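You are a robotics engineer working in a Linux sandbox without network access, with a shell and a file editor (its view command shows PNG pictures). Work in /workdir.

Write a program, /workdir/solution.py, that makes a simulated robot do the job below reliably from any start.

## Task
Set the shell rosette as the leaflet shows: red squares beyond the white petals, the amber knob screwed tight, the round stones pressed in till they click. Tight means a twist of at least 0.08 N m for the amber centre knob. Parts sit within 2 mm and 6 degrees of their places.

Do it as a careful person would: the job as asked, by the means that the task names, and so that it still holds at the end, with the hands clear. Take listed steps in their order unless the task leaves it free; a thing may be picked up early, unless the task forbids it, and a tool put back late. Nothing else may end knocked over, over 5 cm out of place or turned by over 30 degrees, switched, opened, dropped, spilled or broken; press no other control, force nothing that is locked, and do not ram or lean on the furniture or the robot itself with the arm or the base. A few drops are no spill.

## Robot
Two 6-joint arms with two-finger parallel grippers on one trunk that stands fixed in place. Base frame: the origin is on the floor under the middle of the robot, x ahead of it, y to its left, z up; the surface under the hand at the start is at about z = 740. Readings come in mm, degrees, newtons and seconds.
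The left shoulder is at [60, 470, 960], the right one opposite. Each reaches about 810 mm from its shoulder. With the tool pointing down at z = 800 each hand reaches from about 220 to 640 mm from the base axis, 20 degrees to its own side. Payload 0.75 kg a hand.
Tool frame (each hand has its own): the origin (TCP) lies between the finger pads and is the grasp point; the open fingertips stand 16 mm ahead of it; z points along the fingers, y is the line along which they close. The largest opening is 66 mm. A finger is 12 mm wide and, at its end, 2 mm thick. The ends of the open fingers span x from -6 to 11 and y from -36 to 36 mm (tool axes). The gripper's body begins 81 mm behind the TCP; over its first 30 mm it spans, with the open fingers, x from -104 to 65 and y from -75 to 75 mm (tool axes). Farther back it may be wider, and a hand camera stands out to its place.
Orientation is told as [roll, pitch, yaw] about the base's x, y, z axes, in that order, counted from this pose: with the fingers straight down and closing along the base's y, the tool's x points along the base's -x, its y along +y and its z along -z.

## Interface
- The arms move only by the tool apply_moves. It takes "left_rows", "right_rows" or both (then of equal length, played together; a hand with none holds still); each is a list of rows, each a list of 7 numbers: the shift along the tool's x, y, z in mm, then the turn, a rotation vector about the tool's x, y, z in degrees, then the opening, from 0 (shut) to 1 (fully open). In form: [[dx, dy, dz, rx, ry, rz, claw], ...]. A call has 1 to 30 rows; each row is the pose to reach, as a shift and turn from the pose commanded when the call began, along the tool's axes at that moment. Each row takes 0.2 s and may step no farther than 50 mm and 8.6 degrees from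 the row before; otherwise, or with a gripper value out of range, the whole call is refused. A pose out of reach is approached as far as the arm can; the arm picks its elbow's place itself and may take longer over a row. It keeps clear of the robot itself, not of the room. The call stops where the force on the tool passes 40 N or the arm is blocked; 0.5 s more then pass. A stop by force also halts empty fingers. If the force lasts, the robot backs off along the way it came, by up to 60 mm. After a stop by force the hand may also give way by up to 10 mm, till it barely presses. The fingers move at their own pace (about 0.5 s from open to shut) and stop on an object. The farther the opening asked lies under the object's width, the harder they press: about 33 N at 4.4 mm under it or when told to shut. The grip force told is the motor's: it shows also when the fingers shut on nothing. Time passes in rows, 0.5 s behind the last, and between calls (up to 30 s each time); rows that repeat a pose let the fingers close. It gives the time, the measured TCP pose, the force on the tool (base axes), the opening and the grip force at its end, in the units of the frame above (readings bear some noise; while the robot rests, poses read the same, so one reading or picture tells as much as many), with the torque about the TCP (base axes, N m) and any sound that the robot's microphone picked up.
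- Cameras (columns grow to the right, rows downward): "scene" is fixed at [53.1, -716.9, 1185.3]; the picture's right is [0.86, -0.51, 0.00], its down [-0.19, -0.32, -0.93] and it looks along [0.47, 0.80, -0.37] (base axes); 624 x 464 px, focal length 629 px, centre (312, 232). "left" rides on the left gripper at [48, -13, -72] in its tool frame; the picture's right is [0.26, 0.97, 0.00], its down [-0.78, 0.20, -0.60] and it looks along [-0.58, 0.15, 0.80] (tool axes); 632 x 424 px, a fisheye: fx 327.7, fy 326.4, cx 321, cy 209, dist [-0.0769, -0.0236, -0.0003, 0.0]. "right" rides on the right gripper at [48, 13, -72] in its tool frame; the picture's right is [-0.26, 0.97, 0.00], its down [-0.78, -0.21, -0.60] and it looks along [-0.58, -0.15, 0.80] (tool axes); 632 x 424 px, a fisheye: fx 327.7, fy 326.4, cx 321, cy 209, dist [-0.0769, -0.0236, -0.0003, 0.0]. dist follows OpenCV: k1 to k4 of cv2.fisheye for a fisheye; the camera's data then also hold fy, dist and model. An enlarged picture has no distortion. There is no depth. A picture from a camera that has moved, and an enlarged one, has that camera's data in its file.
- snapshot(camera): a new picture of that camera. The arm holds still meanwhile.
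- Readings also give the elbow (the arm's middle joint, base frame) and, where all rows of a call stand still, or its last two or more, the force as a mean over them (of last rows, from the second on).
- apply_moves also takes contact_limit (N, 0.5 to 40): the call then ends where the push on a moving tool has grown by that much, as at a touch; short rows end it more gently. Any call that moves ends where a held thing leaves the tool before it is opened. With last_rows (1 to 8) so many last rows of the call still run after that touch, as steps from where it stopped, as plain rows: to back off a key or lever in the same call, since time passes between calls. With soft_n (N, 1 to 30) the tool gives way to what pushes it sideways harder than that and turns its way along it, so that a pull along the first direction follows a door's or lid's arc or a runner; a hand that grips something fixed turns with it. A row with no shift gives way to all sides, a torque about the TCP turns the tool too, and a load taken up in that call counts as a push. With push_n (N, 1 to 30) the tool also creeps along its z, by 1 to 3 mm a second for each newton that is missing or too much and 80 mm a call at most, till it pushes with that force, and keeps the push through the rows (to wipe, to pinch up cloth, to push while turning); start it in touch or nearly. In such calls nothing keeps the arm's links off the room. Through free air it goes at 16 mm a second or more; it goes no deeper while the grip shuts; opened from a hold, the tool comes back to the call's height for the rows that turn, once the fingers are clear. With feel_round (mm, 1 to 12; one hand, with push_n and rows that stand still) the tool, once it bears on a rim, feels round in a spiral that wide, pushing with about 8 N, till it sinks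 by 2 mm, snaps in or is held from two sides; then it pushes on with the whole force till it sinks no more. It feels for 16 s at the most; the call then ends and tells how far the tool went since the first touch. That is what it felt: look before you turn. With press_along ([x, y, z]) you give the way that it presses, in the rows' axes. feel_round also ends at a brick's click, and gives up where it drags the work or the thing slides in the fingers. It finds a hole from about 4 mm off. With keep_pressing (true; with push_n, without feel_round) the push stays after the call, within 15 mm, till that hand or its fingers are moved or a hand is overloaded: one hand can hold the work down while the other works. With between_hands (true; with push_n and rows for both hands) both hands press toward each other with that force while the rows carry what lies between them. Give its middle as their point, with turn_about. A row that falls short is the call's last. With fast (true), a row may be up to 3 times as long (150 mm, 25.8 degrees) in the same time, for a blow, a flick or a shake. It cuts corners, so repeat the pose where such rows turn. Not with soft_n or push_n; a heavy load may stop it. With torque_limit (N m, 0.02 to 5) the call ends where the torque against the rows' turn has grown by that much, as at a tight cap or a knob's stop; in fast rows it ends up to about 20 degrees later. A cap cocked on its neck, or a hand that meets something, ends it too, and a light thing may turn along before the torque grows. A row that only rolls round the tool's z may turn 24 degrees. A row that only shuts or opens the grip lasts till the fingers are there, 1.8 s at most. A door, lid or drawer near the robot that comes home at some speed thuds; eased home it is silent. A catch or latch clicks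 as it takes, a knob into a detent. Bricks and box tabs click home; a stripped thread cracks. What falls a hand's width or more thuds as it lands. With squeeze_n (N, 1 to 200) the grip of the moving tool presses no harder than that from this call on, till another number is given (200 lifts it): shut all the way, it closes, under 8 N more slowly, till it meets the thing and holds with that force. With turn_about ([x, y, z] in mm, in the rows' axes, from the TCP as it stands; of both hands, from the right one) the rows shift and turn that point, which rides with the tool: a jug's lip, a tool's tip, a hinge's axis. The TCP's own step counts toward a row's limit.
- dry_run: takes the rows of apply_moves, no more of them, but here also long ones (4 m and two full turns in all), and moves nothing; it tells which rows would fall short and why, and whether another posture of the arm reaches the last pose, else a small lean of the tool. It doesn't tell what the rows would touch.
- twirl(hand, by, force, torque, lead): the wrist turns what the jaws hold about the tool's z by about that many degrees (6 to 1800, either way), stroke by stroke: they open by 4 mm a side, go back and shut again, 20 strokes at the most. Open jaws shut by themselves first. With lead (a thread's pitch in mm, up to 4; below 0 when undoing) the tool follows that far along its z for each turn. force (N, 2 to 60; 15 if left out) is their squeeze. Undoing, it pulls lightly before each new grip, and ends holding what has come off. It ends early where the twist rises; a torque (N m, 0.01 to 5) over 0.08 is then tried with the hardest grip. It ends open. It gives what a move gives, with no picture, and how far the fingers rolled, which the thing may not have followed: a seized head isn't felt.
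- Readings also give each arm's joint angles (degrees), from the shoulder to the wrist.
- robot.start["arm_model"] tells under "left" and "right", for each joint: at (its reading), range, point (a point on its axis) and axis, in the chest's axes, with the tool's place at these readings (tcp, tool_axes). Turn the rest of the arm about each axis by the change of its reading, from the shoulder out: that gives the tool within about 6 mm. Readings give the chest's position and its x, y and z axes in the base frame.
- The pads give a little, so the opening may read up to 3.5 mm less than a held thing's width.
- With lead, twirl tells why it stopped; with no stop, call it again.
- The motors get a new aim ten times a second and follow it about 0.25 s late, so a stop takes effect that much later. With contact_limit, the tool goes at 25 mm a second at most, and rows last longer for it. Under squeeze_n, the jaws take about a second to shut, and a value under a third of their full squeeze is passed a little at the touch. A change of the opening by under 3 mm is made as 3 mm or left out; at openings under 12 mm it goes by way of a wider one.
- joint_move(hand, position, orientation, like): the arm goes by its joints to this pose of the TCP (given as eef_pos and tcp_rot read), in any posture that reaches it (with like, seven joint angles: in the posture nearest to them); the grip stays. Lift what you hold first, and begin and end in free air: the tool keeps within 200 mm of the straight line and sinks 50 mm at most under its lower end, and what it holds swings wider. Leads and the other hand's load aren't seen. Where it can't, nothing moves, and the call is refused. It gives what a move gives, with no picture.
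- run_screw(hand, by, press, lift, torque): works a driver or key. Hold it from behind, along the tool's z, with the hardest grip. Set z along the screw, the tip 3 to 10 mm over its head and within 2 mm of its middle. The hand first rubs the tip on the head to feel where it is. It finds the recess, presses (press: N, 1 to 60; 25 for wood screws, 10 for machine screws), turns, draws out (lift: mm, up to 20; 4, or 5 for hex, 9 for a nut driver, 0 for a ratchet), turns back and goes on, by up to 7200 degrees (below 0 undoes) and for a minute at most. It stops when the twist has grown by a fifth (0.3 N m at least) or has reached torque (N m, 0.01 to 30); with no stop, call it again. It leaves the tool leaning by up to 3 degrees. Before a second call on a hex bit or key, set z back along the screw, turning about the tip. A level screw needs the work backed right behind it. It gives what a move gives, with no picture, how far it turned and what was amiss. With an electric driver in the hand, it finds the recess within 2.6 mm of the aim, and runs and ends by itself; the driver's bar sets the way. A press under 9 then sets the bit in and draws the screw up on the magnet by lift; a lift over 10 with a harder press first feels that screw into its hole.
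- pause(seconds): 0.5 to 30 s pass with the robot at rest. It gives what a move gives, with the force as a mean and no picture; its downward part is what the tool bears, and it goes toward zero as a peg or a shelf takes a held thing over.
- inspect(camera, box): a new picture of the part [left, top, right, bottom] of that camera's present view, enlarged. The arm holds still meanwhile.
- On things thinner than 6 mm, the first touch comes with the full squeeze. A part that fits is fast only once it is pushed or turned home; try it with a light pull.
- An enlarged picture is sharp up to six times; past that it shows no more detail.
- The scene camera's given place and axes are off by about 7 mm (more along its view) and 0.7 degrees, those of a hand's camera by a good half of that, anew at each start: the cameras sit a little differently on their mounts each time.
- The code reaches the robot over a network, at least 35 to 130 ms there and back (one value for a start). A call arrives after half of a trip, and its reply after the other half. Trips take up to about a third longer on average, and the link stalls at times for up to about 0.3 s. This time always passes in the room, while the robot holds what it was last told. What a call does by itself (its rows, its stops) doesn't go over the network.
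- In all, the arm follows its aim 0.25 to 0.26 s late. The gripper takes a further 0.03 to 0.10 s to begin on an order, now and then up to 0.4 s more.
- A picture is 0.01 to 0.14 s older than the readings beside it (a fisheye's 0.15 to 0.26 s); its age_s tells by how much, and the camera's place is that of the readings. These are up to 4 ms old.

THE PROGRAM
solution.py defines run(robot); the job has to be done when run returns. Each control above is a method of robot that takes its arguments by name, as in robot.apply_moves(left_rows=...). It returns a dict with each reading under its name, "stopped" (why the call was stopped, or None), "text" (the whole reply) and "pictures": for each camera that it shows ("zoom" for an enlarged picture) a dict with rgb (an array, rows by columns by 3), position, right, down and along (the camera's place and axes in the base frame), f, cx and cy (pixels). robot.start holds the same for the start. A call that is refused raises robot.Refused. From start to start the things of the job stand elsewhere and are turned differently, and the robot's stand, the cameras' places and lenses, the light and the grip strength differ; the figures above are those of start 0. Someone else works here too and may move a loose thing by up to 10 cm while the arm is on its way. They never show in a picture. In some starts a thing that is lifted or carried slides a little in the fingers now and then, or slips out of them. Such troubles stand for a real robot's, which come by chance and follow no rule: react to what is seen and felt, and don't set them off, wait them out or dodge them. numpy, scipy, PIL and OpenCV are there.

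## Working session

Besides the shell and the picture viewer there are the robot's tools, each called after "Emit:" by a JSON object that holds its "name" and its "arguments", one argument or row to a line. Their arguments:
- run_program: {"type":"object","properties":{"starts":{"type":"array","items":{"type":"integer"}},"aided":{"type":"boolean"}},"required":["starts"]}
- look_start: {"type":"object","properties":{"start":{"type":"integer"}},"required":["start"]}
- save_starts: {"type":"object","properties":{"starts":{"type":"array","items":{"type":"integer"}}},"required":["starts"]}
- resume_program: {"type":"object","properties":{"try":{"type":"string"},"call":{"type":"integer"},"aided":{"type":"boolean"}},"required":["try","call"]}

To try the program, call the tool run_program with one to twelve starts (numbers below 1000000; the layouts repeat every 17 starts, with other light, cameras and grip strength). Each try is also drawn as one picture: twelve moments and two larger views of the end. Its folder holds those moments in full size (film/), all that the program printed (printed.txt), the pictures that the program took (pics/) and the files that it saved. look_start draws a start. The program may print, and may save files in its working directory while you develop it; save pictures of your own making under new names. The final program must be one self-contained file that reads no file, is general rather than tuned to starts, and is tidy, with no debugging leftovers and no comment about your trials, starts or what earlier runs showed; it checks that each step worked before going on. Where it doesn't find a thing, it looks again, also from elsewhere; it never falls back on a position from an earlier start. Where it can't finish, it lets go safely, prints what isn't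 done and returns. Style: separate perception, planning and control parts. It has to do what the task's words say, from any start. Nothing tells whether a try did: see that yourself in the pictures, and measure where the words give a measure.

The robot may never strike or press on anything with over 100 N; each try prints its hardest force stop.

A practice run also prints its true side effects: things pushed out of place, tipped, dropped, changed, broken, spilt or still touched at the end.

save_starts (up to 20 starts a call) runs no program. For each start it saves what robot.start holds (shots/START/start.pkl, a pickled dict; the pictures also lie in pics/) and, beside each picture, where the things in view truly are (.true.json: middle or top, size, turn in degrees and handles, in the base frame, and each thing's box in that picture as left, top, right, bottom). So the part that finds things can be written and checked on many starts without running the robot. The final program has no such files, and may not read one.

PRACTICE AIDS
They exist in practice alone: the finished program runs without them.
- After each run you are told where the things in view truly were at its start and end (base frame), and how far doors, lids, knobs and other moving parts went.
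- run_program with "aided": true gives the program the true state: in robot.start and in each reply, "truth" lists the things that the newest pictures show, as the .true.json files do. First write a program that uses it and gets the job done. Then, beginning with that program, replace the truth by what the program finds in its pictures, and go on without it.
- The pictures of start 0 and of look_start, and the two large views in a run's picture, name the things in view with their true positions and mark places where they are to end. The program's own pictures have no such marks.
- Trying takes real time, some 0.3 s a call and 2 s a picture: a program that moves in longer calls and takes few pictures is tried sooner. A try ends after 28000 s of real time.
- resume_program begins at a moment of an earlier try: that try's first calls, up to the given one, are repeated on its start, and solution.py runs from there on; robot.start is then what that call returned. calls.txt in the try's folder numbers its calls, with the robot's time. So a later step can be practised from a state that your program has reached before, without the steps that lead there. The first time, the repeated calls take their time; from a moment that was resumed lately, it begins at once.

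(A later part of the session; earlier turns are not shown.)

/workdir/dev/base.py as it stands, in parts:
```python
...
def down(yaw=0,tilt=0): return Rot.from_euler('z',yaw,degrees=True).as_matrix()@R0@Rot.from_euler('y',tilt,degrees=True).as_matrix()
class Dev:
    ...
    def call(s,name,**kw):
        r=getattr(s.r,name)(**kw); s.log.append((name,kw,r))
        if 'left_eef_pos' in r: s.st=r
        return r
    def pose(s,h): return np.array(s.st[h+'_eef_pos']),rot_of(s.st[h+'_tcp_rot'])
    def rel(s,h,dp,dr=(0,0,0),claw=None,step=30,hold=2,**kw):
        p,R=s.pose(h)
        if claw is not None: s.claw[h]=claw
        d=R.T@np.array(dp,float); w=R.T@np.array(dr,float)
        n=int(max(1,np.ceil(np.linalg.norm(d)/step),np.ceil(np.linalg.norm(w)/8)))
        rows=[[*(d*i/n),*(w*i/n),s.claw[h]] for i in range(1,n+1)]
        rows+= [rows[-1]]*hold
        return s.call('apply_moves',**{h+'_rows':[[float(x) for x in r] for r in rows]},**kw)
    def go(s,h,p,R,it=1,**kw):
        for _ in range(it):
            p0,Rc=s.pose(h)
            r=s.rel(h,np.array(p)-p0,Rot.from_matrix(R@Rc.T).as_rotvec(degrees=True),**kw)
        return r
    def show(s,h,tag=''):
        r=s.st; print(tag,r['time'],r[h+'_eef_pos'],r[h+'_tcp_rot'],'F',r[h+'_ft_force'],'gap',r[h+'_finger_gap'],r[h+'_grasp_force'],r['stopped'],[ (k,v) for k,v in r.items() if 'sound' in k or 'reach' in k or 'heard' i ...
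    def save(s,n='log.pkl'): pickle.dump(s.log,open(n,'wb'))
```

Emit:
{"name": "run_program", "arguments": {
  "starts": [5],
  "aided": true
}}

```text
start 5: the program ran to its end; ended at 114 s after 107 calls; force stops 0; side effects: none; picture: runs/003_start5/film.png
truly, at the start (base frame, mm): round plaque middle [480.0, 127.0, 764.0], turned -90.0 degrees; white shell petal middle [455.0, 376.0, 757.0], turned 55.0 degrees; red square stone middle [519.0, -145.0, 757.0], turned 8.0 degrees; pink shell petal middle [359.0, 319.0, 757.0], turned -100.0 degrees; blue square stone middle [440.0, -74.0, 757.0], turned 56.0 degrees; white shell petal middle [360.0, 390.0, 757.0], turned 144.0 degrees; red square stone middle [399.0, -170.0, 757.0], turned -31.0 degrees; pink shell petal middle [552.0, 335.0, 757.0], turned -144.0 degrees; blue square stone middle [556.0, -65.0, 757.0], turned -150.0 degrees; white shell petal middle [613.0, 355.0, 747.0], turned 88.0 degrees; red square stone middle [555.0, -175.0, 757.0], turned 123.0 degrees; pink shell petal middle [465.0, 307.0, 757.0], turned 175.0 degrees; blue square stone middle [460.0, -26.0, 757.0], turned -28.0 degrees; teal round stone middle [265.0, 299.0, 747.0], turned 27.0 degrees; teal round stone middle [267.0, 217.0, 747.0], turned 124.0 degrees; teal round stone middle [269.0, 171.0, 752.0], turned 177.0 degrees
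truly, at the end (base frame, mm): round plaque middle [480.0, 127.0, 764.0], turned -90.0 degrees; white shell petal middle [455.0, 376.0, 757.0], turned 55.0 degrees; red square stone middle [519.0, -145.0, 757.0], turned 8.0 degrees; pink shell petal middle [359.0, 319.0, 757.0], turned -100.0 degrees; blue square stone middle [440.0, -74.0, 757.0], turned 56.0 degrees; white shell petal middle [360.0, 390.0, 757.0], turned 144.0 degrees; red square stone middle [399.0, -170.0, 757.0], turned -31.0 degrees; pink shell petal middle [552.0, 335.0, 757.0], turned -144.0 degrees; blue square stone middle [556.0, -65.0, 757.0], turned -150.0 degrees; white shell petal middle [613.0, 355.0, 747.0], turned 88.0 degrees; red square stone middle [555.0, -175.0, 757.0], turned 123.0 degrees; pink shell petal middle [465.0, 307.0, 757.0], turned 175.0 degrees; blue square stone middle [460.0, -26.0, 757.0], turned -28.0 degrees; teal round stone middle [265.0, 299.0, 747.0], turned 27.0 degrees; teal round stone middle [267.0, 217.0, 747.0], turned 124.0 degrees; teal round stone middle [269.0, 171.0, 752.0], turned 177.0 degrees
, 0.0] F [-8.3, 7.8, -1.7] gap 66.0 0.1 None []
ax2 1 58.6 [459.9, 130.3, 820.6] [0.5, 0.6, 0.0] F [-5.0, 4.0, -1.1] gap 66.0 0.1 None []
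ax2 1 59.8 [459.8, 130.2, 820.9] [0.5, 0.7, 0.0] F [-5.4, 4.8, -2.9] gap 66.0 0.1 None []
ax2 1 61.1 [459.9, 130.0, 821.2] [0.5, 0.7, 0.0] F [-4.3, 3.9, -1.9] gap 66.0 0.0 None []
ax2 1 62.3 [459.9, 129.9, 821.4] [0.5, 0.7, 0.0] F [1.6, -0.3, -1.4] gap 66.0 0.1 None []
ax2 1 63.5 [459.6, 130.3, 821.6] [0.6, 0.8, -0.1] F [1.0, -0.5, -2.3] gap 66.0 0.0 None []
ax2 1 64.8 [459.1, 130.6, 822.1] [0.7, 1.0, -0.1] F [-5.8, 4.2, -2.6] gap 66.0 0.2 None []
ax2 1 66.1 [459.3, 130.3, 822.5] [0.7, 0.9, -0.1] F [-2.3, 2.3, -3.2] gap 66.0 0.0 None []
ax2 1 67.3 [458.8, 130.6, 823.3] [0.8, 1.0, -0.1] F [-6.3, 5.0, -2.9] gap 66.0 0.0 None []
ax2 -1 68.6 [459.1, 130.4, 823.7] [0.7, 1.0, -0.1] F [-4.5, 3.0, -1.1] gap 66.0 0.0 None []
ax2 -1 69.8 [459.0, 130.3, 823.8] [0.7, 0.9, -0.1] F [5.1, -3.5, -0.8] gap 66.0 0.2 None []
ax2 -1 71.1 [459.1, 130.2, 823.9] [0.7, 0.9, -0.1] F [1.3, -1.0, -0.3] gap 66.0 0.1 None []
ax2 -1 72.3 [459.4, 129.9, 824.0] [0.6, 0.8, -0.1] F [0.7, -0.3, 0.2] gap 66.0 0.0 None []
ax2 -1 73.6 [459.7, 129.7, 824.1] [0.6, 0.8, -0.1] F [-1.4, 1.0, 0.7] gap 66.0 0.0 None []
ax2 -1 74.8 [459.9, 129.4, 824.2] [0.5, 0.7, -0.1] F [-2.2, 1.8, 0.7] gap 66.0 0.1 None []
ax2 -1 76.1 [460.5, 129.0, 824.4] [0.4, 0.6, -0.1] F [0.1, -0.4, 1.1] gap 66.0 0.1 None []
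ax2 -1 77.3 [461.0, 128.5, 824.3] [0.3, 0.4, -0.1] F [1.2, 0.5, 1.2] gap 66.0 0.0 None []
0 0 79.8 [482.0, 125.8, 831.3] [-0.3, -0.6, -0.1] F [5.5, -4.1, 3.5] gap 66.0 0.0 None []
-45 0 83.8 [479.1, 127.7, 828.1] [-0.1, 0.2, -45.0] F [-0.1, -0.4, 1.2] gap 66.0 0.0 None []
-90 0 87.7 [480.8, 127.2, 831.5] [-0.1, 0.0, -90.1] F [-10.4, 8.8, 0.0] gap 66.0 0.0 None []
45 0 93.9 [481.3, 126.8, 829.4] [-0.2, -0.1, 44.9] F [5.9, -3.7, 0.9] gap 66.0 0.0 None []
90 0 97.8 [477.7, 126.3, 827.4] [0.3, -0.1, 89.9] F [-0.3, -0.2, -0.9] gap 66.0 0.1 None []
-40 20 103.0 [478.9, 129.1, 834.5] [1.9, 18.0, -26.3] F [-5.9, 6.4, 1.0] gap 66.0 0.1 None [('left hand out of reach, approached as far as the arm can', 'row 2 (row 2: joint 2 at its end (1 is at the shoulder); short by 3.0 mm and 7.0 degrees)')]
-40 -20 107.0 [479.1, 126.1, 830.7] [-0.1, -20.0, -40.1] F [9.3, -9.7, -3.3] gap 66.0 0.1 None []
-40 -35 110.2 [500.3, 99.5, 851.0] [0.1, -35.2, -40.0] F [9.0, -6.7, -5.3] gap 66.0 0.0 None []
-40 -35 113.5 [477.9, 130.5, 920.0] [-0.1, -34.7, -39.8] F [-1.9, 1.6, -5.9] gap 66.0 0.1 None []
```

```bash
cd /workdir; ls runs/003_start5 runs/003_start5/pics | tr '\n' ' '; cut -c1-110 runs/003_start5/printed.txt | head -48
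```

```text
runs/003_start5: calls.txt film film.png log.pkl pics printed.txt solution.py  runs/003_start5/pics: 000_left.json 000_left.png 000_right.json 000_right.png 000_scene.json 000_scene.png 005_left.json 005_left.png 006_zoom.json 006_zoom.png 008_zoom.json 008_zoom.png 010_zoom.json 010_zoom.png 013_zoom.json 013_zoom.png 078_left.json 078_left.png 079_zoom.json 079_zoom.png 080_scene.json 080_scene.png 083_left.json 083_left.png 084_zoom.json 084_zoom.png 085_scene.json 085_scene.png 088_left.json 088_left.png 089_zoom.json 089_zoom.png 090_scene.json 090_scene.png 094_left.json 094_left.png 095_zoom.json 095_zoom.png 096_scene.json 096_scene.png 099_left.json 099_left.png 100_zoom.json 100_zoom.png 101_scene.json 101_scene.png 104_left.json 104_left.png 105_zoom.json 105_zoom.png 106_scene.json 106_scene.png 109_left.json 109_left.png 110_zoom.json 110_zoom.png 111_scene.json 111_scene.png 114_left.json 114_left.png 115_zoom.json 115_zoom.png 116_scene.json 116_scene.png 119_left.json 119_left.png 120_zoom.json 120_zoom.png 121_scene.json 121_scene.png /workdir/runs/003_start5
 2.2 [441.1, 125.8, 902.8] [-0.1, 0.0, 0.0] F [-11.3, 11.3, -2.8] gap 66.0 0.0 None []
 3.5 [441.6, 125.5, 901.5] [-0.2, -0.2, 0.0] F [3.7, -3.1, 3.4] gap 66.0 0.0 None []
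 5.1 [441.2, 125.4, 901.0] [-0.2, -0.2, -0.1] F [3.6, -2.0, 3.7] gap 66.0 0.2 None []
 7.5 [441.1, 125.5, 900.6] [-0.1, -0.2, 0.0] F [-3.1, 3.3, 1.1] gap 44.1 0.0 None []
 9.7 [441.4, 125.6, 899.2] [-0.1, -0.3, 0.0] F [5.1, -3.9, 4.5] gap 21.9 0.1 None []
 11.9 [440.9, 126.0, 899.0] [0.1, -0.2, 0.0] F [-5.9, 5.1, 0.0] gap 0.0 26.2 None []
 17.2 [458.2, 128.1, 827.4] [0.2, 0.1, 0.0] F [-12.0, 9.5, 0.9] gap 66.0 0.0 None []
ax0 1 18.5 [460.0, 128.5, 827.2] [0.1, 0.1, 0.0] F [-11.6, 9.6, 1.4] gap 66.0 0.0 None []
ax0 1 19.7 [460.7, 128.7, 827.3] [0.1, 0.1, 0.0] F [-12.0, 9.6, 0.7] gap 66.0 0.0 None []
ax0 1 21.0 [461.7, 128.6, 827.8] [0.1, 0.0, 0.0] F [-12.4, 9.3, 0.7] gap 66.0 0.0 None []
ax0 1 22.2 [463.1, 128.5, 827.7] [0.0, 0.0, 0.0] F [-12.8, 9.8, 1.2] gap 66.0 0.0 None []
ax0 1 23.5 [464.1, 128.3, 827.5] [0.0, 0.0, 0.0] F [-14.0, 9.8, 1.8] gap 66.0 0.1 None []
ax0 1 24.7 [465.0, 128.1, 828.1] [0.0, 0.0, 0.0] F [-12.1, 8.8, 0.8] gap 66.0 0.1 None []
ax0 1 26.0 [467.1, 127.9, 828.9] [0.0, 0.0, 0.0] F [-13.0, 10.5, 0.3] gap 66.0 0.1 None []
ax0 1 27.2 [467.6, 128.5, 828.5] [0.0, 0.0, 0.0] F [-12.1, 9.9, 0.9] gap 66.0 0.2 None []
ax0 -1 28.5 [467.9, 128.4, 828.6] [0.0, 0.0, 0.0] F [-10.2, 8.6, 0.6] gap 66.0 0.0 None []
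ax0 -1 29.7 [467.9, 128.3, 828.5] [0.0, 0.0, 0.0] F [0.0, 0.5, 2.7] gap 66.0 0.0 None []
ax0 -1 31.0 [467.8, 128.3, 828.3] [0.0, 0.0, 0.0] F [-0.8, 0.9, 2.0] gap 66.0 0.1 None []
ax0 -1 32.2 [467.6, 128.4, 828.0] [0.0, 0.0, 0.0] F [3.3, -2.6, 2.6] gap 66.0 0.1 None []
ax0 -1 33.5 [465.7, 129.0, 824.9] [0.2, 0.3, -0.1] F [6.5, -5.4, 2.1] gap 66.0 0.0 None []
ax0 -1 34.7 [465.4, 129.1, 824.6] [0.2, 0.3, -0.1] F [5.8, -4.0, 1.0] gap 66.0 0.1 None []
ax0 -1 36.0 [463.6, 129.5, 822.1] [0.3, 0.4, -0.1] F [7.7, -6.1, 1.1] gap 66.0 0.0 None []
ax0 -1 37.2 [462.9, 129.7, 821.7] [0.4, 0.5, -0.1] F [8.2, -6.7, 0.9] gap 66.0 0.1 None []
ax1 1 38.5 [461.0, 131.2, 819.3] [0.6, 0.8, 0.0] F [8.9, -8.4, -0.1] gap 66.0 0.0 None []
ax1 1 39.7 [460.6, 131.7, 818.2] [0.7, 0.9, -0.1] F [8.9, -7.0, -1.3] gap 66.0 0.0 None []
ax1 1 41.0 [459.6, 132.3, 817.0] [0.8, 1.0, -0.1] F [9.8, -8.0, -1.2] gap 66.0 0.0 None []
ax1 1 42.2 [458.9, 132.9, 816.2] [0.9, 1.1, 0.0] F [10.8, -10.0, -1.9] gap 66.0 0.1 None []
ax1 1 43.5 [458.7, 133.5, 815.6] [0.9, 1.1, 0.0] F [7.1, -6.5, -1.4] gap 66.0 0.0 None []
ax1 1 44.7 [459.2, 134.3, 815.4] [0.9, 1.1, 0.0] F [9.3, -8.4, -1.7] gap 66.0 0.0 None []
ax1 1 46.0 [458.9, 135.1, 814.7] [0.9, 1.1, 0.0] F [11.2, -9.5, -2.3] gap 66.0 0.0 None []
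ax1 1 47.2 [457.2, 136.5, 812.1] [1.0, 1.3, 0.0] F [12.6, -10.5, -2.1] gap 66.0 0.1 None []
ax1 -1 48.5 [457.2, 136.6, 812.2] [1.0, 1.3, 0.0] F [5.1, -3.4, -2.5] gap 66.0 0.0 None []
ax1 -1 49.7 [457.4, 136.4, 812.6] [1.0, 1.3, 0.0] F [-1.7, 1.5, -4.2] gap 66.0 0.0 None []
ax1 -1 51.0 [457.6, 136.2, 813.1] [1.0, 1.2, 0.0] F [-1.6, 2.0, -3.9] gap 66.0 0.1 None []
ax1 -1 52.3 [457.7, 135.9, 813.6] [0.9, 1.2, 0.0] F [-4.4, 5.4, -4.4] gap 66.0 0.1 None []
ax1 -1 53.6 [458.3, 134.9, 814.8] [0.8, 1.1, -0.1] F [-5.9, 5.3, -3.1] gap 66.0 0.1 None []
ax1 -1 54.8 [458.3, 133.6, 816.4] [0.7, 1.0, 0.0] F [-5.1, 4.8, -2.7] gap 66.0 0.0 None []
ax1 -1 56.1 [458.9, 132.6, 817.7] [0.7, 0.9, -0.1] F [-7.9, 5.6, -1.1] gap 66.0 0.1 None []
ax1 -1 57.3 [459.8, 130.6, 820.3] [0.5, 0.7, 0.0] F [-8.3, 7.8, -1.7] gap 66.0 0.1 None []
ax2 1 58.6 [459.9, 130.3, 820.6] [0.5, 0.6, 0.0] F [-5.0, 4.0, -1.1] gap 66.0 0.1 None []
ax2 1 59.8 [459.8, 130.2, 820.9] [0.5, 0.7, 0.0] F [-5.4, 4.8, -2.9] gap 66.0 0.1 None []
ax2 1 61.1 [459.9, 130.0, 821.2] [0.5, 0.7, 0.0] F [-4.3, 3.9, -1.9] gap 66.0 0.0 None []
ax2 1 62.3 [459.9, 129.9, 821.4] [0.5, 0.7, 0.0] F [1.6, -0.3, -1.4] gap 66.0 0.1 None []
ax2 1 63.5 [459.6, 130.3, 821.6] [0.6, 0.8, -0.1] F [1.0, -0.5, -2.3] gap 66.0 0.0 None []
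ax2 1 64.8 [459.1, 130.6, 822.1] [0.7, 1.0, -0.1] F [-5.8, 4.2, -2.6] gap 66.0 0.2 None []
ax2 1 66.1 [459.3, 130.3, 822.5] [0.7, 0.9, -0.1] F [-2.3, 2.3, -3.2] gap 66.0 0.0 None []
ax2 1 67.3 [458.8, 130.6, 823.3] [0.8, 1.0, -0.1] F [-6.3, 5.0, -2.9] gap 66.0 0.0 None []
```

```bash
cd /workdir; cat > dev/mont.py <<'EOF'
import cv2, numpy as np, sys
def mont(ims,cols,out,scale=1.0):
    ims=[cv2.imread(i) if isinstance(i,str) else i for i in ims]
    if scale!=1: ims=[cv2.resize(i,None,fx=scale,fy=scale,interpolation=cv2.INTER_AREA if scale<1 else cv2.INTER_CUBIC) for i in ims]
    H=max(i.shape[0] for i in ims); W=max(i.shape[1] for i in ims)
    rows=(len(ims)+cols-1)//cols
    m=np.zeros((rows*H,cols*W,3),np.uint8)
    for k,i in enumerate(ims): m[k//cols*H:k//cols*H+i.shape[0],k%cols*W:k%cols*W+i.shape[1]]=i
    cv2.imwrite(out,m)
if __name__=='__main__':
    mont(sys.argv[4:],int(sys.argv[2]),sys.argv[1],float(sys.argv[3]))
EOF
cd runs/003_start5/pics; python3 /workdir/dev/mont.py /workdir/tmp/a.png 3 1 006_zoom.png 008_zoom.png 010_zoom.png 013_zoom.png 079_zoom.png 115_zoom.png;  python3 /workdir/dev/mont.py /workdir/tmp/b.png 3 1 078_left.png 080_scene.png 090_scene.png 101_scene.png 111_scene.png 121_scene.png; cat 006_zoom.json
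```

```text
{"position": [393.9, 113.2, 973.6], "right": [-0.255, 0.9669, -0.0038], "down": [0.7736, 0.2063, 0.5992], "along": [0.5802, 0.1499, -0.8006], "f": 276.3, "cx": 319.0, "cy": 312.7, "age_s": 0.171}
```

View /workdir/tmp/a.png

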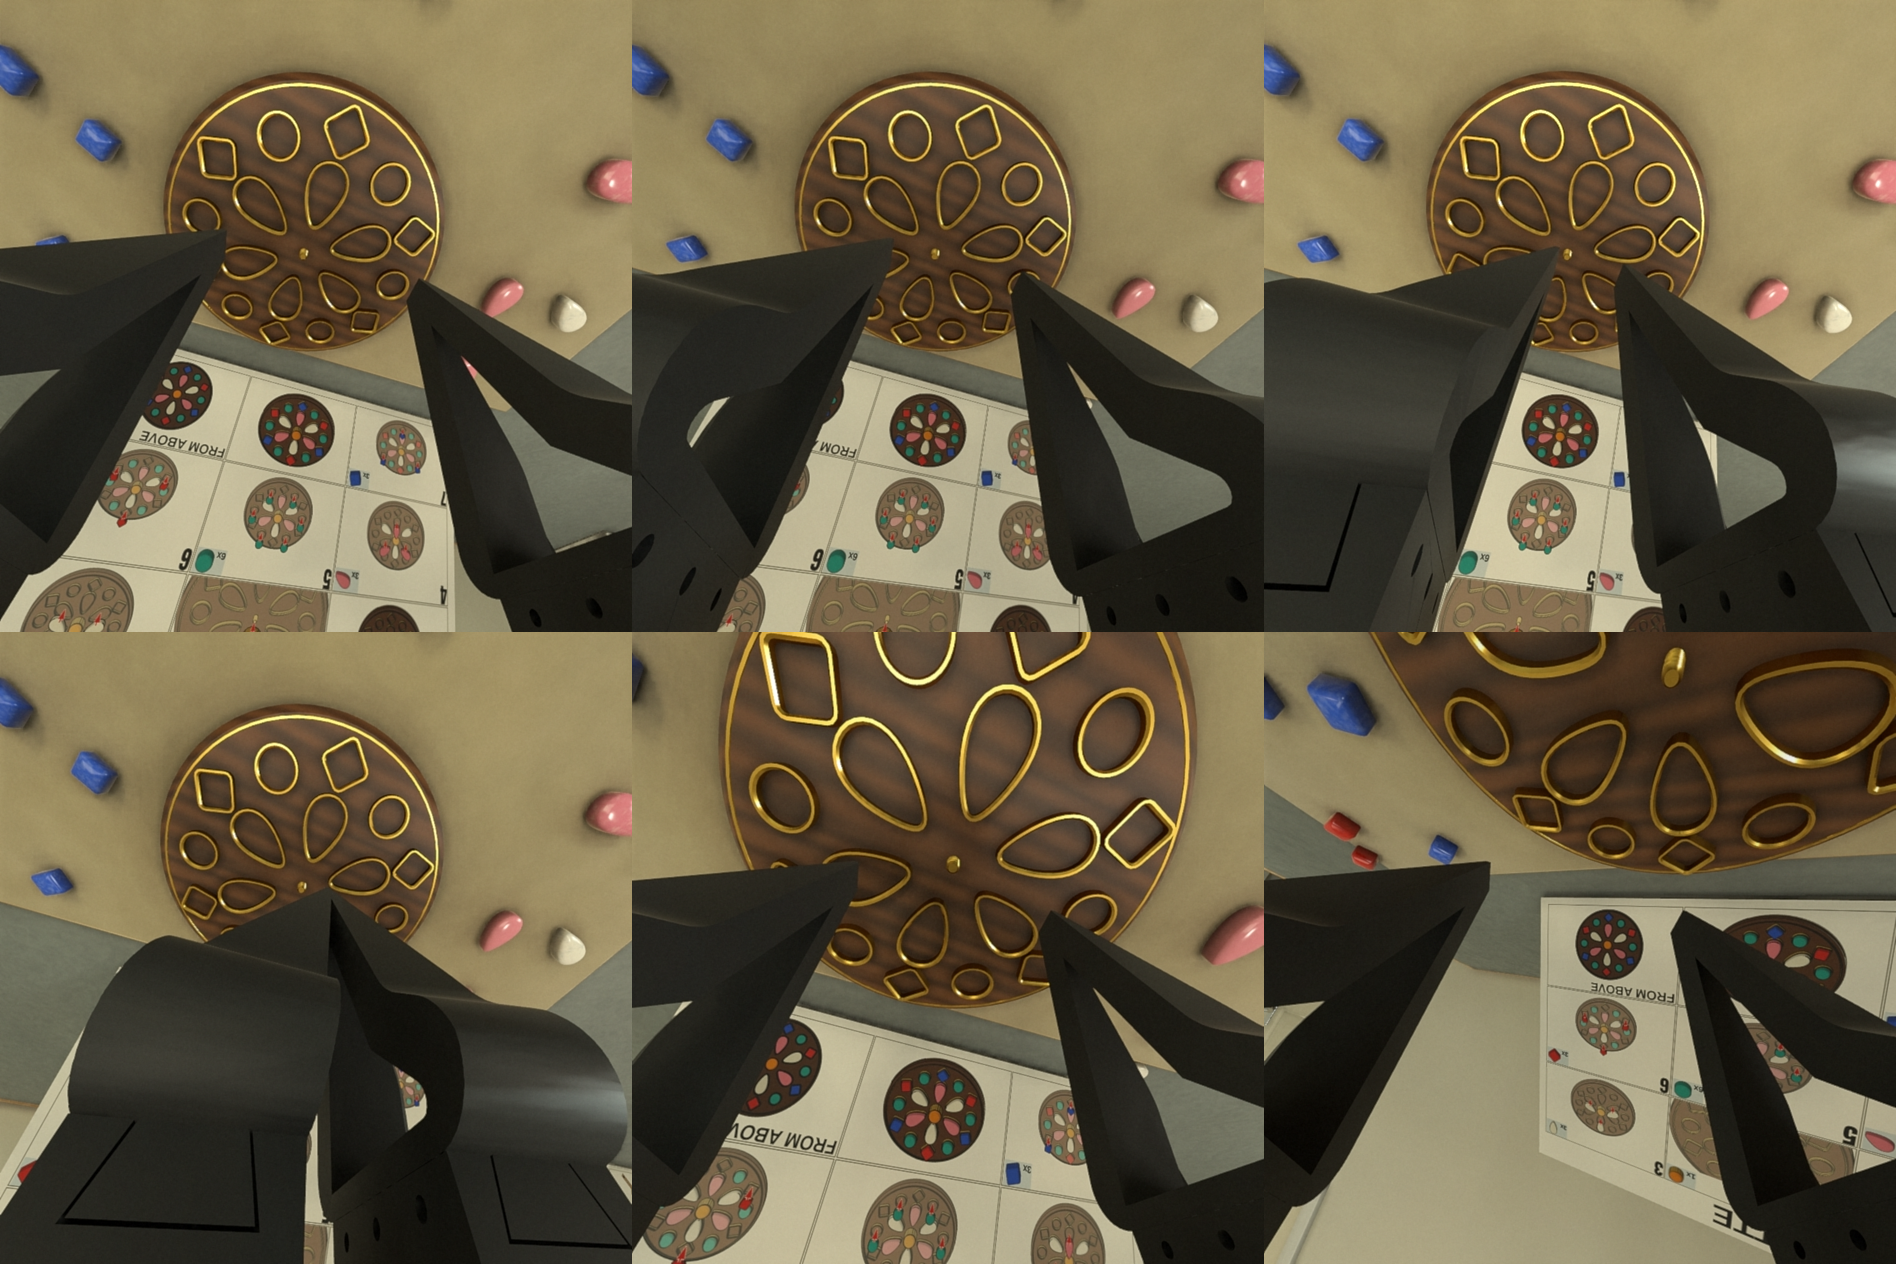

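View /workdir/tmp/b.png

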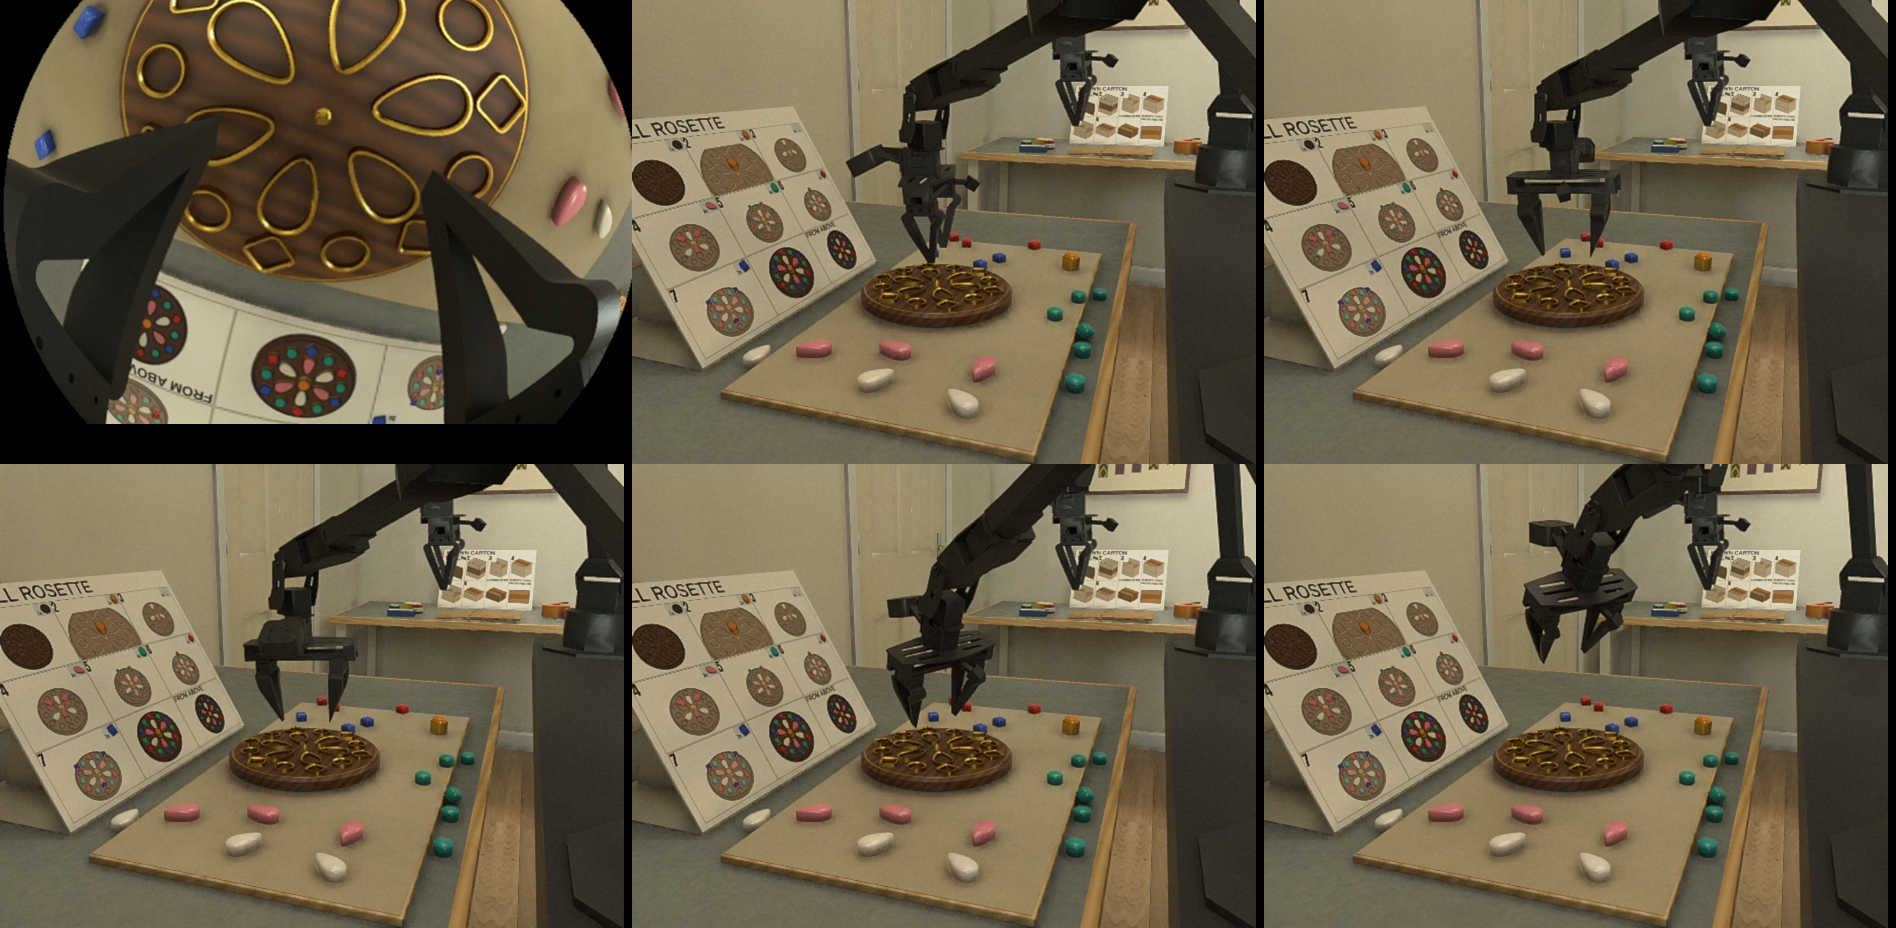

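```bash
cd /workdir; cat > solution.py <<'EOF'
import sys,os
sys.path.insert(0,'/workdir/dev')
from base import *
import cv2
def fish(pic,P):
    c=np.array([pic['right'],pic['down'],pic['along']])@(np.array(P,float)-pic['position'])
    r=np.hypot(c[0],c[1]); th=np.arctan2(r,c[2]); k=pic['dist']
    td=th*(1+k[0]*th**2+k[1]*th**4+k[2]*th**6)
    return np.array([pic['cx']+pic['f']*td*c[0]/r,pic['cy']+pic['fy']*td*c[1]/r])
def pin(pic,P):
    c=np.array([pic['right'],pic['down'],pic['along']])@(np.array(P,float)-pic['position'])
    return np.array([pic['cx']+pic['f']*c[0]/c[2],pic['cy']+pic['f']*c[1]/c[2]])
def box(u,a,b=None):
    b=b or a
    return [int(u[0]-a),int(u[1]-b),int(u[0]+a),int(u[1]+b)]
def run(robot):
    d=Dev(robot); h='left'
    sc=robot.start['pictures']['scene']
    d.go(h,[400,250,950],down(0),it=2)
    for t in robot.start['truth']:
        d.call('inspect',camera='scene',box=box(pin(sc,t['centre']),*( (26,19) if 'plaque' not in t['name'] else (85,60))))
    u=pin(sc,[480,127,765])
    for du in (-50,0,50):
        d.call('inspect',camera='scene',box=box(u+[du,0],40,30))
    d.call('inspect',camera='scene',box=[412,240,464,280])
    for yaw,tilt,p in ((0,0,[480,127,840]),(-90,0,[480,127,840]),(90,0,[480,127,840]),(-40,-25,[470,140,830]),(-40,-25,[440,160,800])):
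        d.go(h,p,down(yaw,tilt),it=2); d.call('pause',seconds=1); d.show(h,f'{yaw} {tilt}')
        d.call('inspect',camera=h,box=[110,0,530,420])
        for b in ([221,0,421,200],[271,80,371,180],[171,30,271,130],[371,30,471,130],[271,0,371,100]):
            d.call('inspect',camera=h,box=b)
    # fingers seen by the scene camera
    for yaw in (0,-45,-90,45,90):
        d.go(h,[400,300,850],down(yaw),it=2); d.call('pause',seconds=1); d.show(h,f'{yaw}')
        p,R=d.pose(h)
        d.call('inspect',camera='scene',box=box(pin(sc,p+[0,0,25]),80,60))
        d.call('inspect',camera='scene',box=box(pin(sc,p+[0,0,110]),200,150))
        d.call('inspect',camera=h,box=[110,0,530,420])
    d.go(h,[400,300,850],down(0),it=2)
    for c in (1,0.5,0.3,0):
        d.rel(h,[0,0,0],claw=c,hold=5); d.show(h)
        d.call('inspect',camera=h,box=[190,20,460,290])
        d.call('inspect',camera=h,box=[271,100,371,200])
    d.save()
EOF
```

```text
(no output)
```

Emit:
{"name": "run_program", "arguments": {
  "starts": [5],
  "aided": true
}}

```text
start 5: the program ran to its end; ended at 87 s after 111 calls; force stops 0; side effects: none; picture: runs/004_start5/film.png
truly, at the start (base frame, mm): round plaque middle [480.0, 127.0, 764.0], turned -90.0 degrees; white shell petal middle [455.0, 376.0, 757.0], turned 55.0 degrees; red square stone middle [519.0, -145.0, 757.0], turned 8.0 degrees; pink shell petal middle [359.0, 319.0, 757.0], turned -100.0 degrees; blue square stone middle [440.0, -74.0, 757.0], turned 56.0 degrees; white shell petal middle [360.0, 390.0, 757.0], turned 144.0 degrees; red square stone middle [399.0, -170.0, 757.0], turned -31.0 degrees; pink shell petal middle [552.0, 335.0, 757.0], turned -144.0 degrees; blue square stone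 middle [556.0, -65.0, 757.0], turned -150.0 degrees; white shell petal middle [613.0, 355.0, 747.0], turned 88.0 degrees; red square stone middle [555.0, -175.0, 757.0], turned 123.0 degrees; pink shell petal middle [465.0, 307.0, 757.0], turned 175.0 degrees; blue square stone middle [460.0, -26.0, 757.0], turned -28.0 degrees; teal round stone middle [265.0, 299.0, 747.0], turned 27.0 degrees; teal round stone middle [267.0, 217.0, 747.0], turned 124.0 degrees; teal round stone middle [269.0, 171.0, 752.0], turned 177.0 degrees
truly, at the end (base frame, mm): round plaque middle [480.0, 127.0, 764.0], turned -90.0 degrees; white shell petal middle [455.0, 376.0, 757.0], turned 55.0 degrees; red square stone middle [519.0, -145.0, 757.0], turned 8.0 degrees; pink shell petal middle [359.0, 319.0, 757.0], turned -100.0 degrees; blue square stone middle [440.0, -74.0, 757.0], turned 56.0 degrees; white shell petal middle [360.0, 390.0, 757.0], turned 144.0 degrees; red square stone middle [399.0, -170.0, 757.0], turned -31.0 degrees; pink shell petal middle [552.0, 335.0, 757.0], turned -144.0 degrees; blue square stone middle [556.0, -65.0, 757.0], turned -150.0 degrees; white shell petal middle [613.0, 355.0, 747.0], turned 88.0 degrees; red square stone middle [555.0, -175.0, 757.0], turned 123.0 degrees; pink shell petal middle [465.0, 307.0, 757.0], turned 175.0 degrees; blue square stone middle [460.0, -26.0, 757.0], turned -28.0 degrees; teal round stone middle [265.0, 299.0, 747.0], turned 27.0 degrees; teal round stone middle [267.0, 217.0, 747.0], turned 124.0 degrees; teal round stone middle [269.0, 171.0, 752.0], turned 177.0 degrees
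0 0 11.2 [479.8, 126.2, 840.0] [0.2, 0.0, 0.3] F [-12.6, 11.0, 1.3] gap 66.0 0.1 None []
-90 0 18.4 [477.7, 126.8, 834.4] [-0.2, 0.1, -90.0] F [8.5, -7.2, 1.2] gap 66.0 0.0 None []
90 0 27.9 [480.9, 128.3, 840.0] [0.2, -0.2, 89.9] F [-7.1, 6.1, -2.0] gap 66.0 0.0 None []
-40 -25 36.3 [468.6, 140.8, 830.5] [0.1, -25.0, -40.0] F [8.9, -6.5, -3.5] gap 66.0 0.0 None []
-40 -25 41.6 [441.6, 159.9, 803.5] [0.2, -25.7, -40.0] F [5.4, -3.1, -1.7] gap 66.0 0.1 None []
0 47.6 [399.7, 300.9, 849.9] [-0.2, 0.2, 0.4] F [8.6, -4.5, -3.1] gap 66.0 0.0 None []
-45 53.2 [398.6, 300.1, 850.7] [0.1, 0.0, -45.0] F [6.1, -2.8, -2.3] gap 66.0 0.0 None []
-90 58.8 [400.1, 300.1, 851.8] [0.2, -0.2, -90.3] F [-2.5, 0.5, -0.9] gap 66.0 0.1 None []
45 66.6 [401.4, 299.4, 852.9] [-0.4, 0.0, 45.0] F [-3.3, 1.6, 1.5] gap 66.0 0.1 None []
90 72.4 [402.0, 300.2, 850.5] [-0.5, 0.0, 90.2] F [-0.7, 0.6, 1.8] gap 66.0 0.0 None []
 79.4 [398.4, 299.7, 848.9] [-0.1, 0.3, 0.0] F [-1.5, 0.6, 1.7] gap 66.0 0.1 None []
 81.8 [398.4, 299.7, 848.9] [-0.1, 0.4, 0.0] F [-1.8, 0.9, 0.7] gap 33.0 0.0 None []
 84.1 [398.4, 299.7, 848.8] [-0.1, 0.4, 0.0] F [-2.0, 0.0, 0.8] gap 20.1 0.0 None []
 86.5 [398.4, 299.7, 848.7] [-0.1, 0.4, 0.0] F [-3.0, 0.6, 0.6] gap 0.0 25.7 None []
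```

```bash
cd /workdir/runs/004_start5/pics; ls *.png | tr '\n' ' '; python3 /workdir/dev/mont.py /workdir/tmp/a.png 3 1 006_zoom.png 008_zoom.png 010_zoom.png 011_zoom.png 016_zoom.png 018_zoom.png 019_zoom.png 020_zoom.png 022_zoom.png;  python3 /workdir/dev/mont.py /workdir/tmp/b.png 3 1 027_zoom.png 028_zoom.png 029_zoom.png 063_zoom.png 064_zoom.png 067_zoom.png
```

```text
000_left.png 000_right.png 000_scene.png 003_zoom.png 004_zoom.png 005_zoom.png 006_zoom.png 007_zoom.png 008_zoom.png 009_zoom.png 010_zoom.png 011_zoom.png 012_zoom.png 013_zoom.png 014_zoom.png 015_zoom.png 016_zoom.png 017_zoom.png 019_zoom.png 020_zoom.png 021_zoom.png 022_zoom.png 023_zoom.png 028_zoom.png 029_zoom.png 030_zoom.png 031_zoom.png 032_zoom.png 033_zoom.png 038_zoom.png 039_zoom.png 040_zoom.png 041_zoom.png 042_zoom.png 043_zoom.png 048_zoom.png 049_zoom.png 050_zoom.png 051_zoom.png 052_zoom.png 053_zoom.png 058_zoom.png 059_zoom.png 060_zoom.png 061_zoom.png 062_zoom.png 063_zoom.png 068_zoom.png 069_zoom.png 070_zoom.png 071_zoom.png 072_zoom.png 073_zoom.png 078_zoom.png 079_zoom.png 080_zoom.png 085_zoom.png 086_zoom.png 087_zoom.png 092_zoom.png 093_zoom.png 094_zoom.png 099_zoom.png 100_zoom.png 101_zoom.png 106_zoom.png 107_zoom.png 108_zoom.png 113_zoom.png 114_zoom.png 117_zoom.png 118_zoom.png 120_zoom.png 121_zoom.png 123_zoom.png 124_zoom.png [ WARN:0@0.046] global loadsave.cpp:275 findDecoder imread_('018_zoom.png'): can't open/read file: check file path/integrity
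Traceback (most recent call last):
  File "/workdir/dev/mont.py", line 11, in <module>
    mont(sys.argv[4:],int(sys.argv[2]),sys.argv[1],float(sys.argv[3]))
    ~~~~^^^^^^^^^^^^^^^^^^^^^^^^^^^^^^^^^^^^^^^^^^^^^^^^^^^^^^^^^^^^^^
  File "/workdir/dev/mont.py", line 5, in mont
    H=max(i.shape[0] for i in ims); W=max(i.shape[1] for i in ims)
  File "/workdir/dev/mont.py", line 5, in <genexpr>
    H=max(i.shape[0] for i in ims); W=max(i.shape[1] for i in ims)
          ^^^^^^^
AttributeError: 'NoneType' object has no attribute 'shape'
[ WARN:0@0.005] global loadsave.cpp:275 findDecoder imread_('027_zoom.png'): can't open/read file: check file path/integrity
[ WARN:0@0.036] global loadsave.cpp:275 findDecoder imread_('064_zoom.png'): can't open/read file: check file path/integrity
[ WARN:0@0.037] global loadsave.cpp:275 findDecoder imread_('067_zoom.png'): can't open/read file: check file path/integrity
Traceback (most recent call last):
  File "/workdir/dev/mont.py", line 11, in <module>
    mont(sys.argv[4:],int(sys.argv[2]),sys.argv[1],float(sys.argv[3]))
    ~~~~^^^^^^^^^^^^^^^^^^^^^^^^^^^^^^^^^^^^^^^^^^^^^^^^^^^^^^^^^^^^^^
  File "/workdir/dev/mont.py", line 5, in mont
    H=max(i.shape[0] for i in ims); W=max(i.shape[1] for i in ims)
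  File "/workdir/dev/mont.py", line 5, in <genexpr>
    H=max(i.shape[0] for i in ims); W=max(i.shape[1] for i in ims)
          ^^^^^^^
AttributeError: 'NoneType' object has no attribute 'shape'
```

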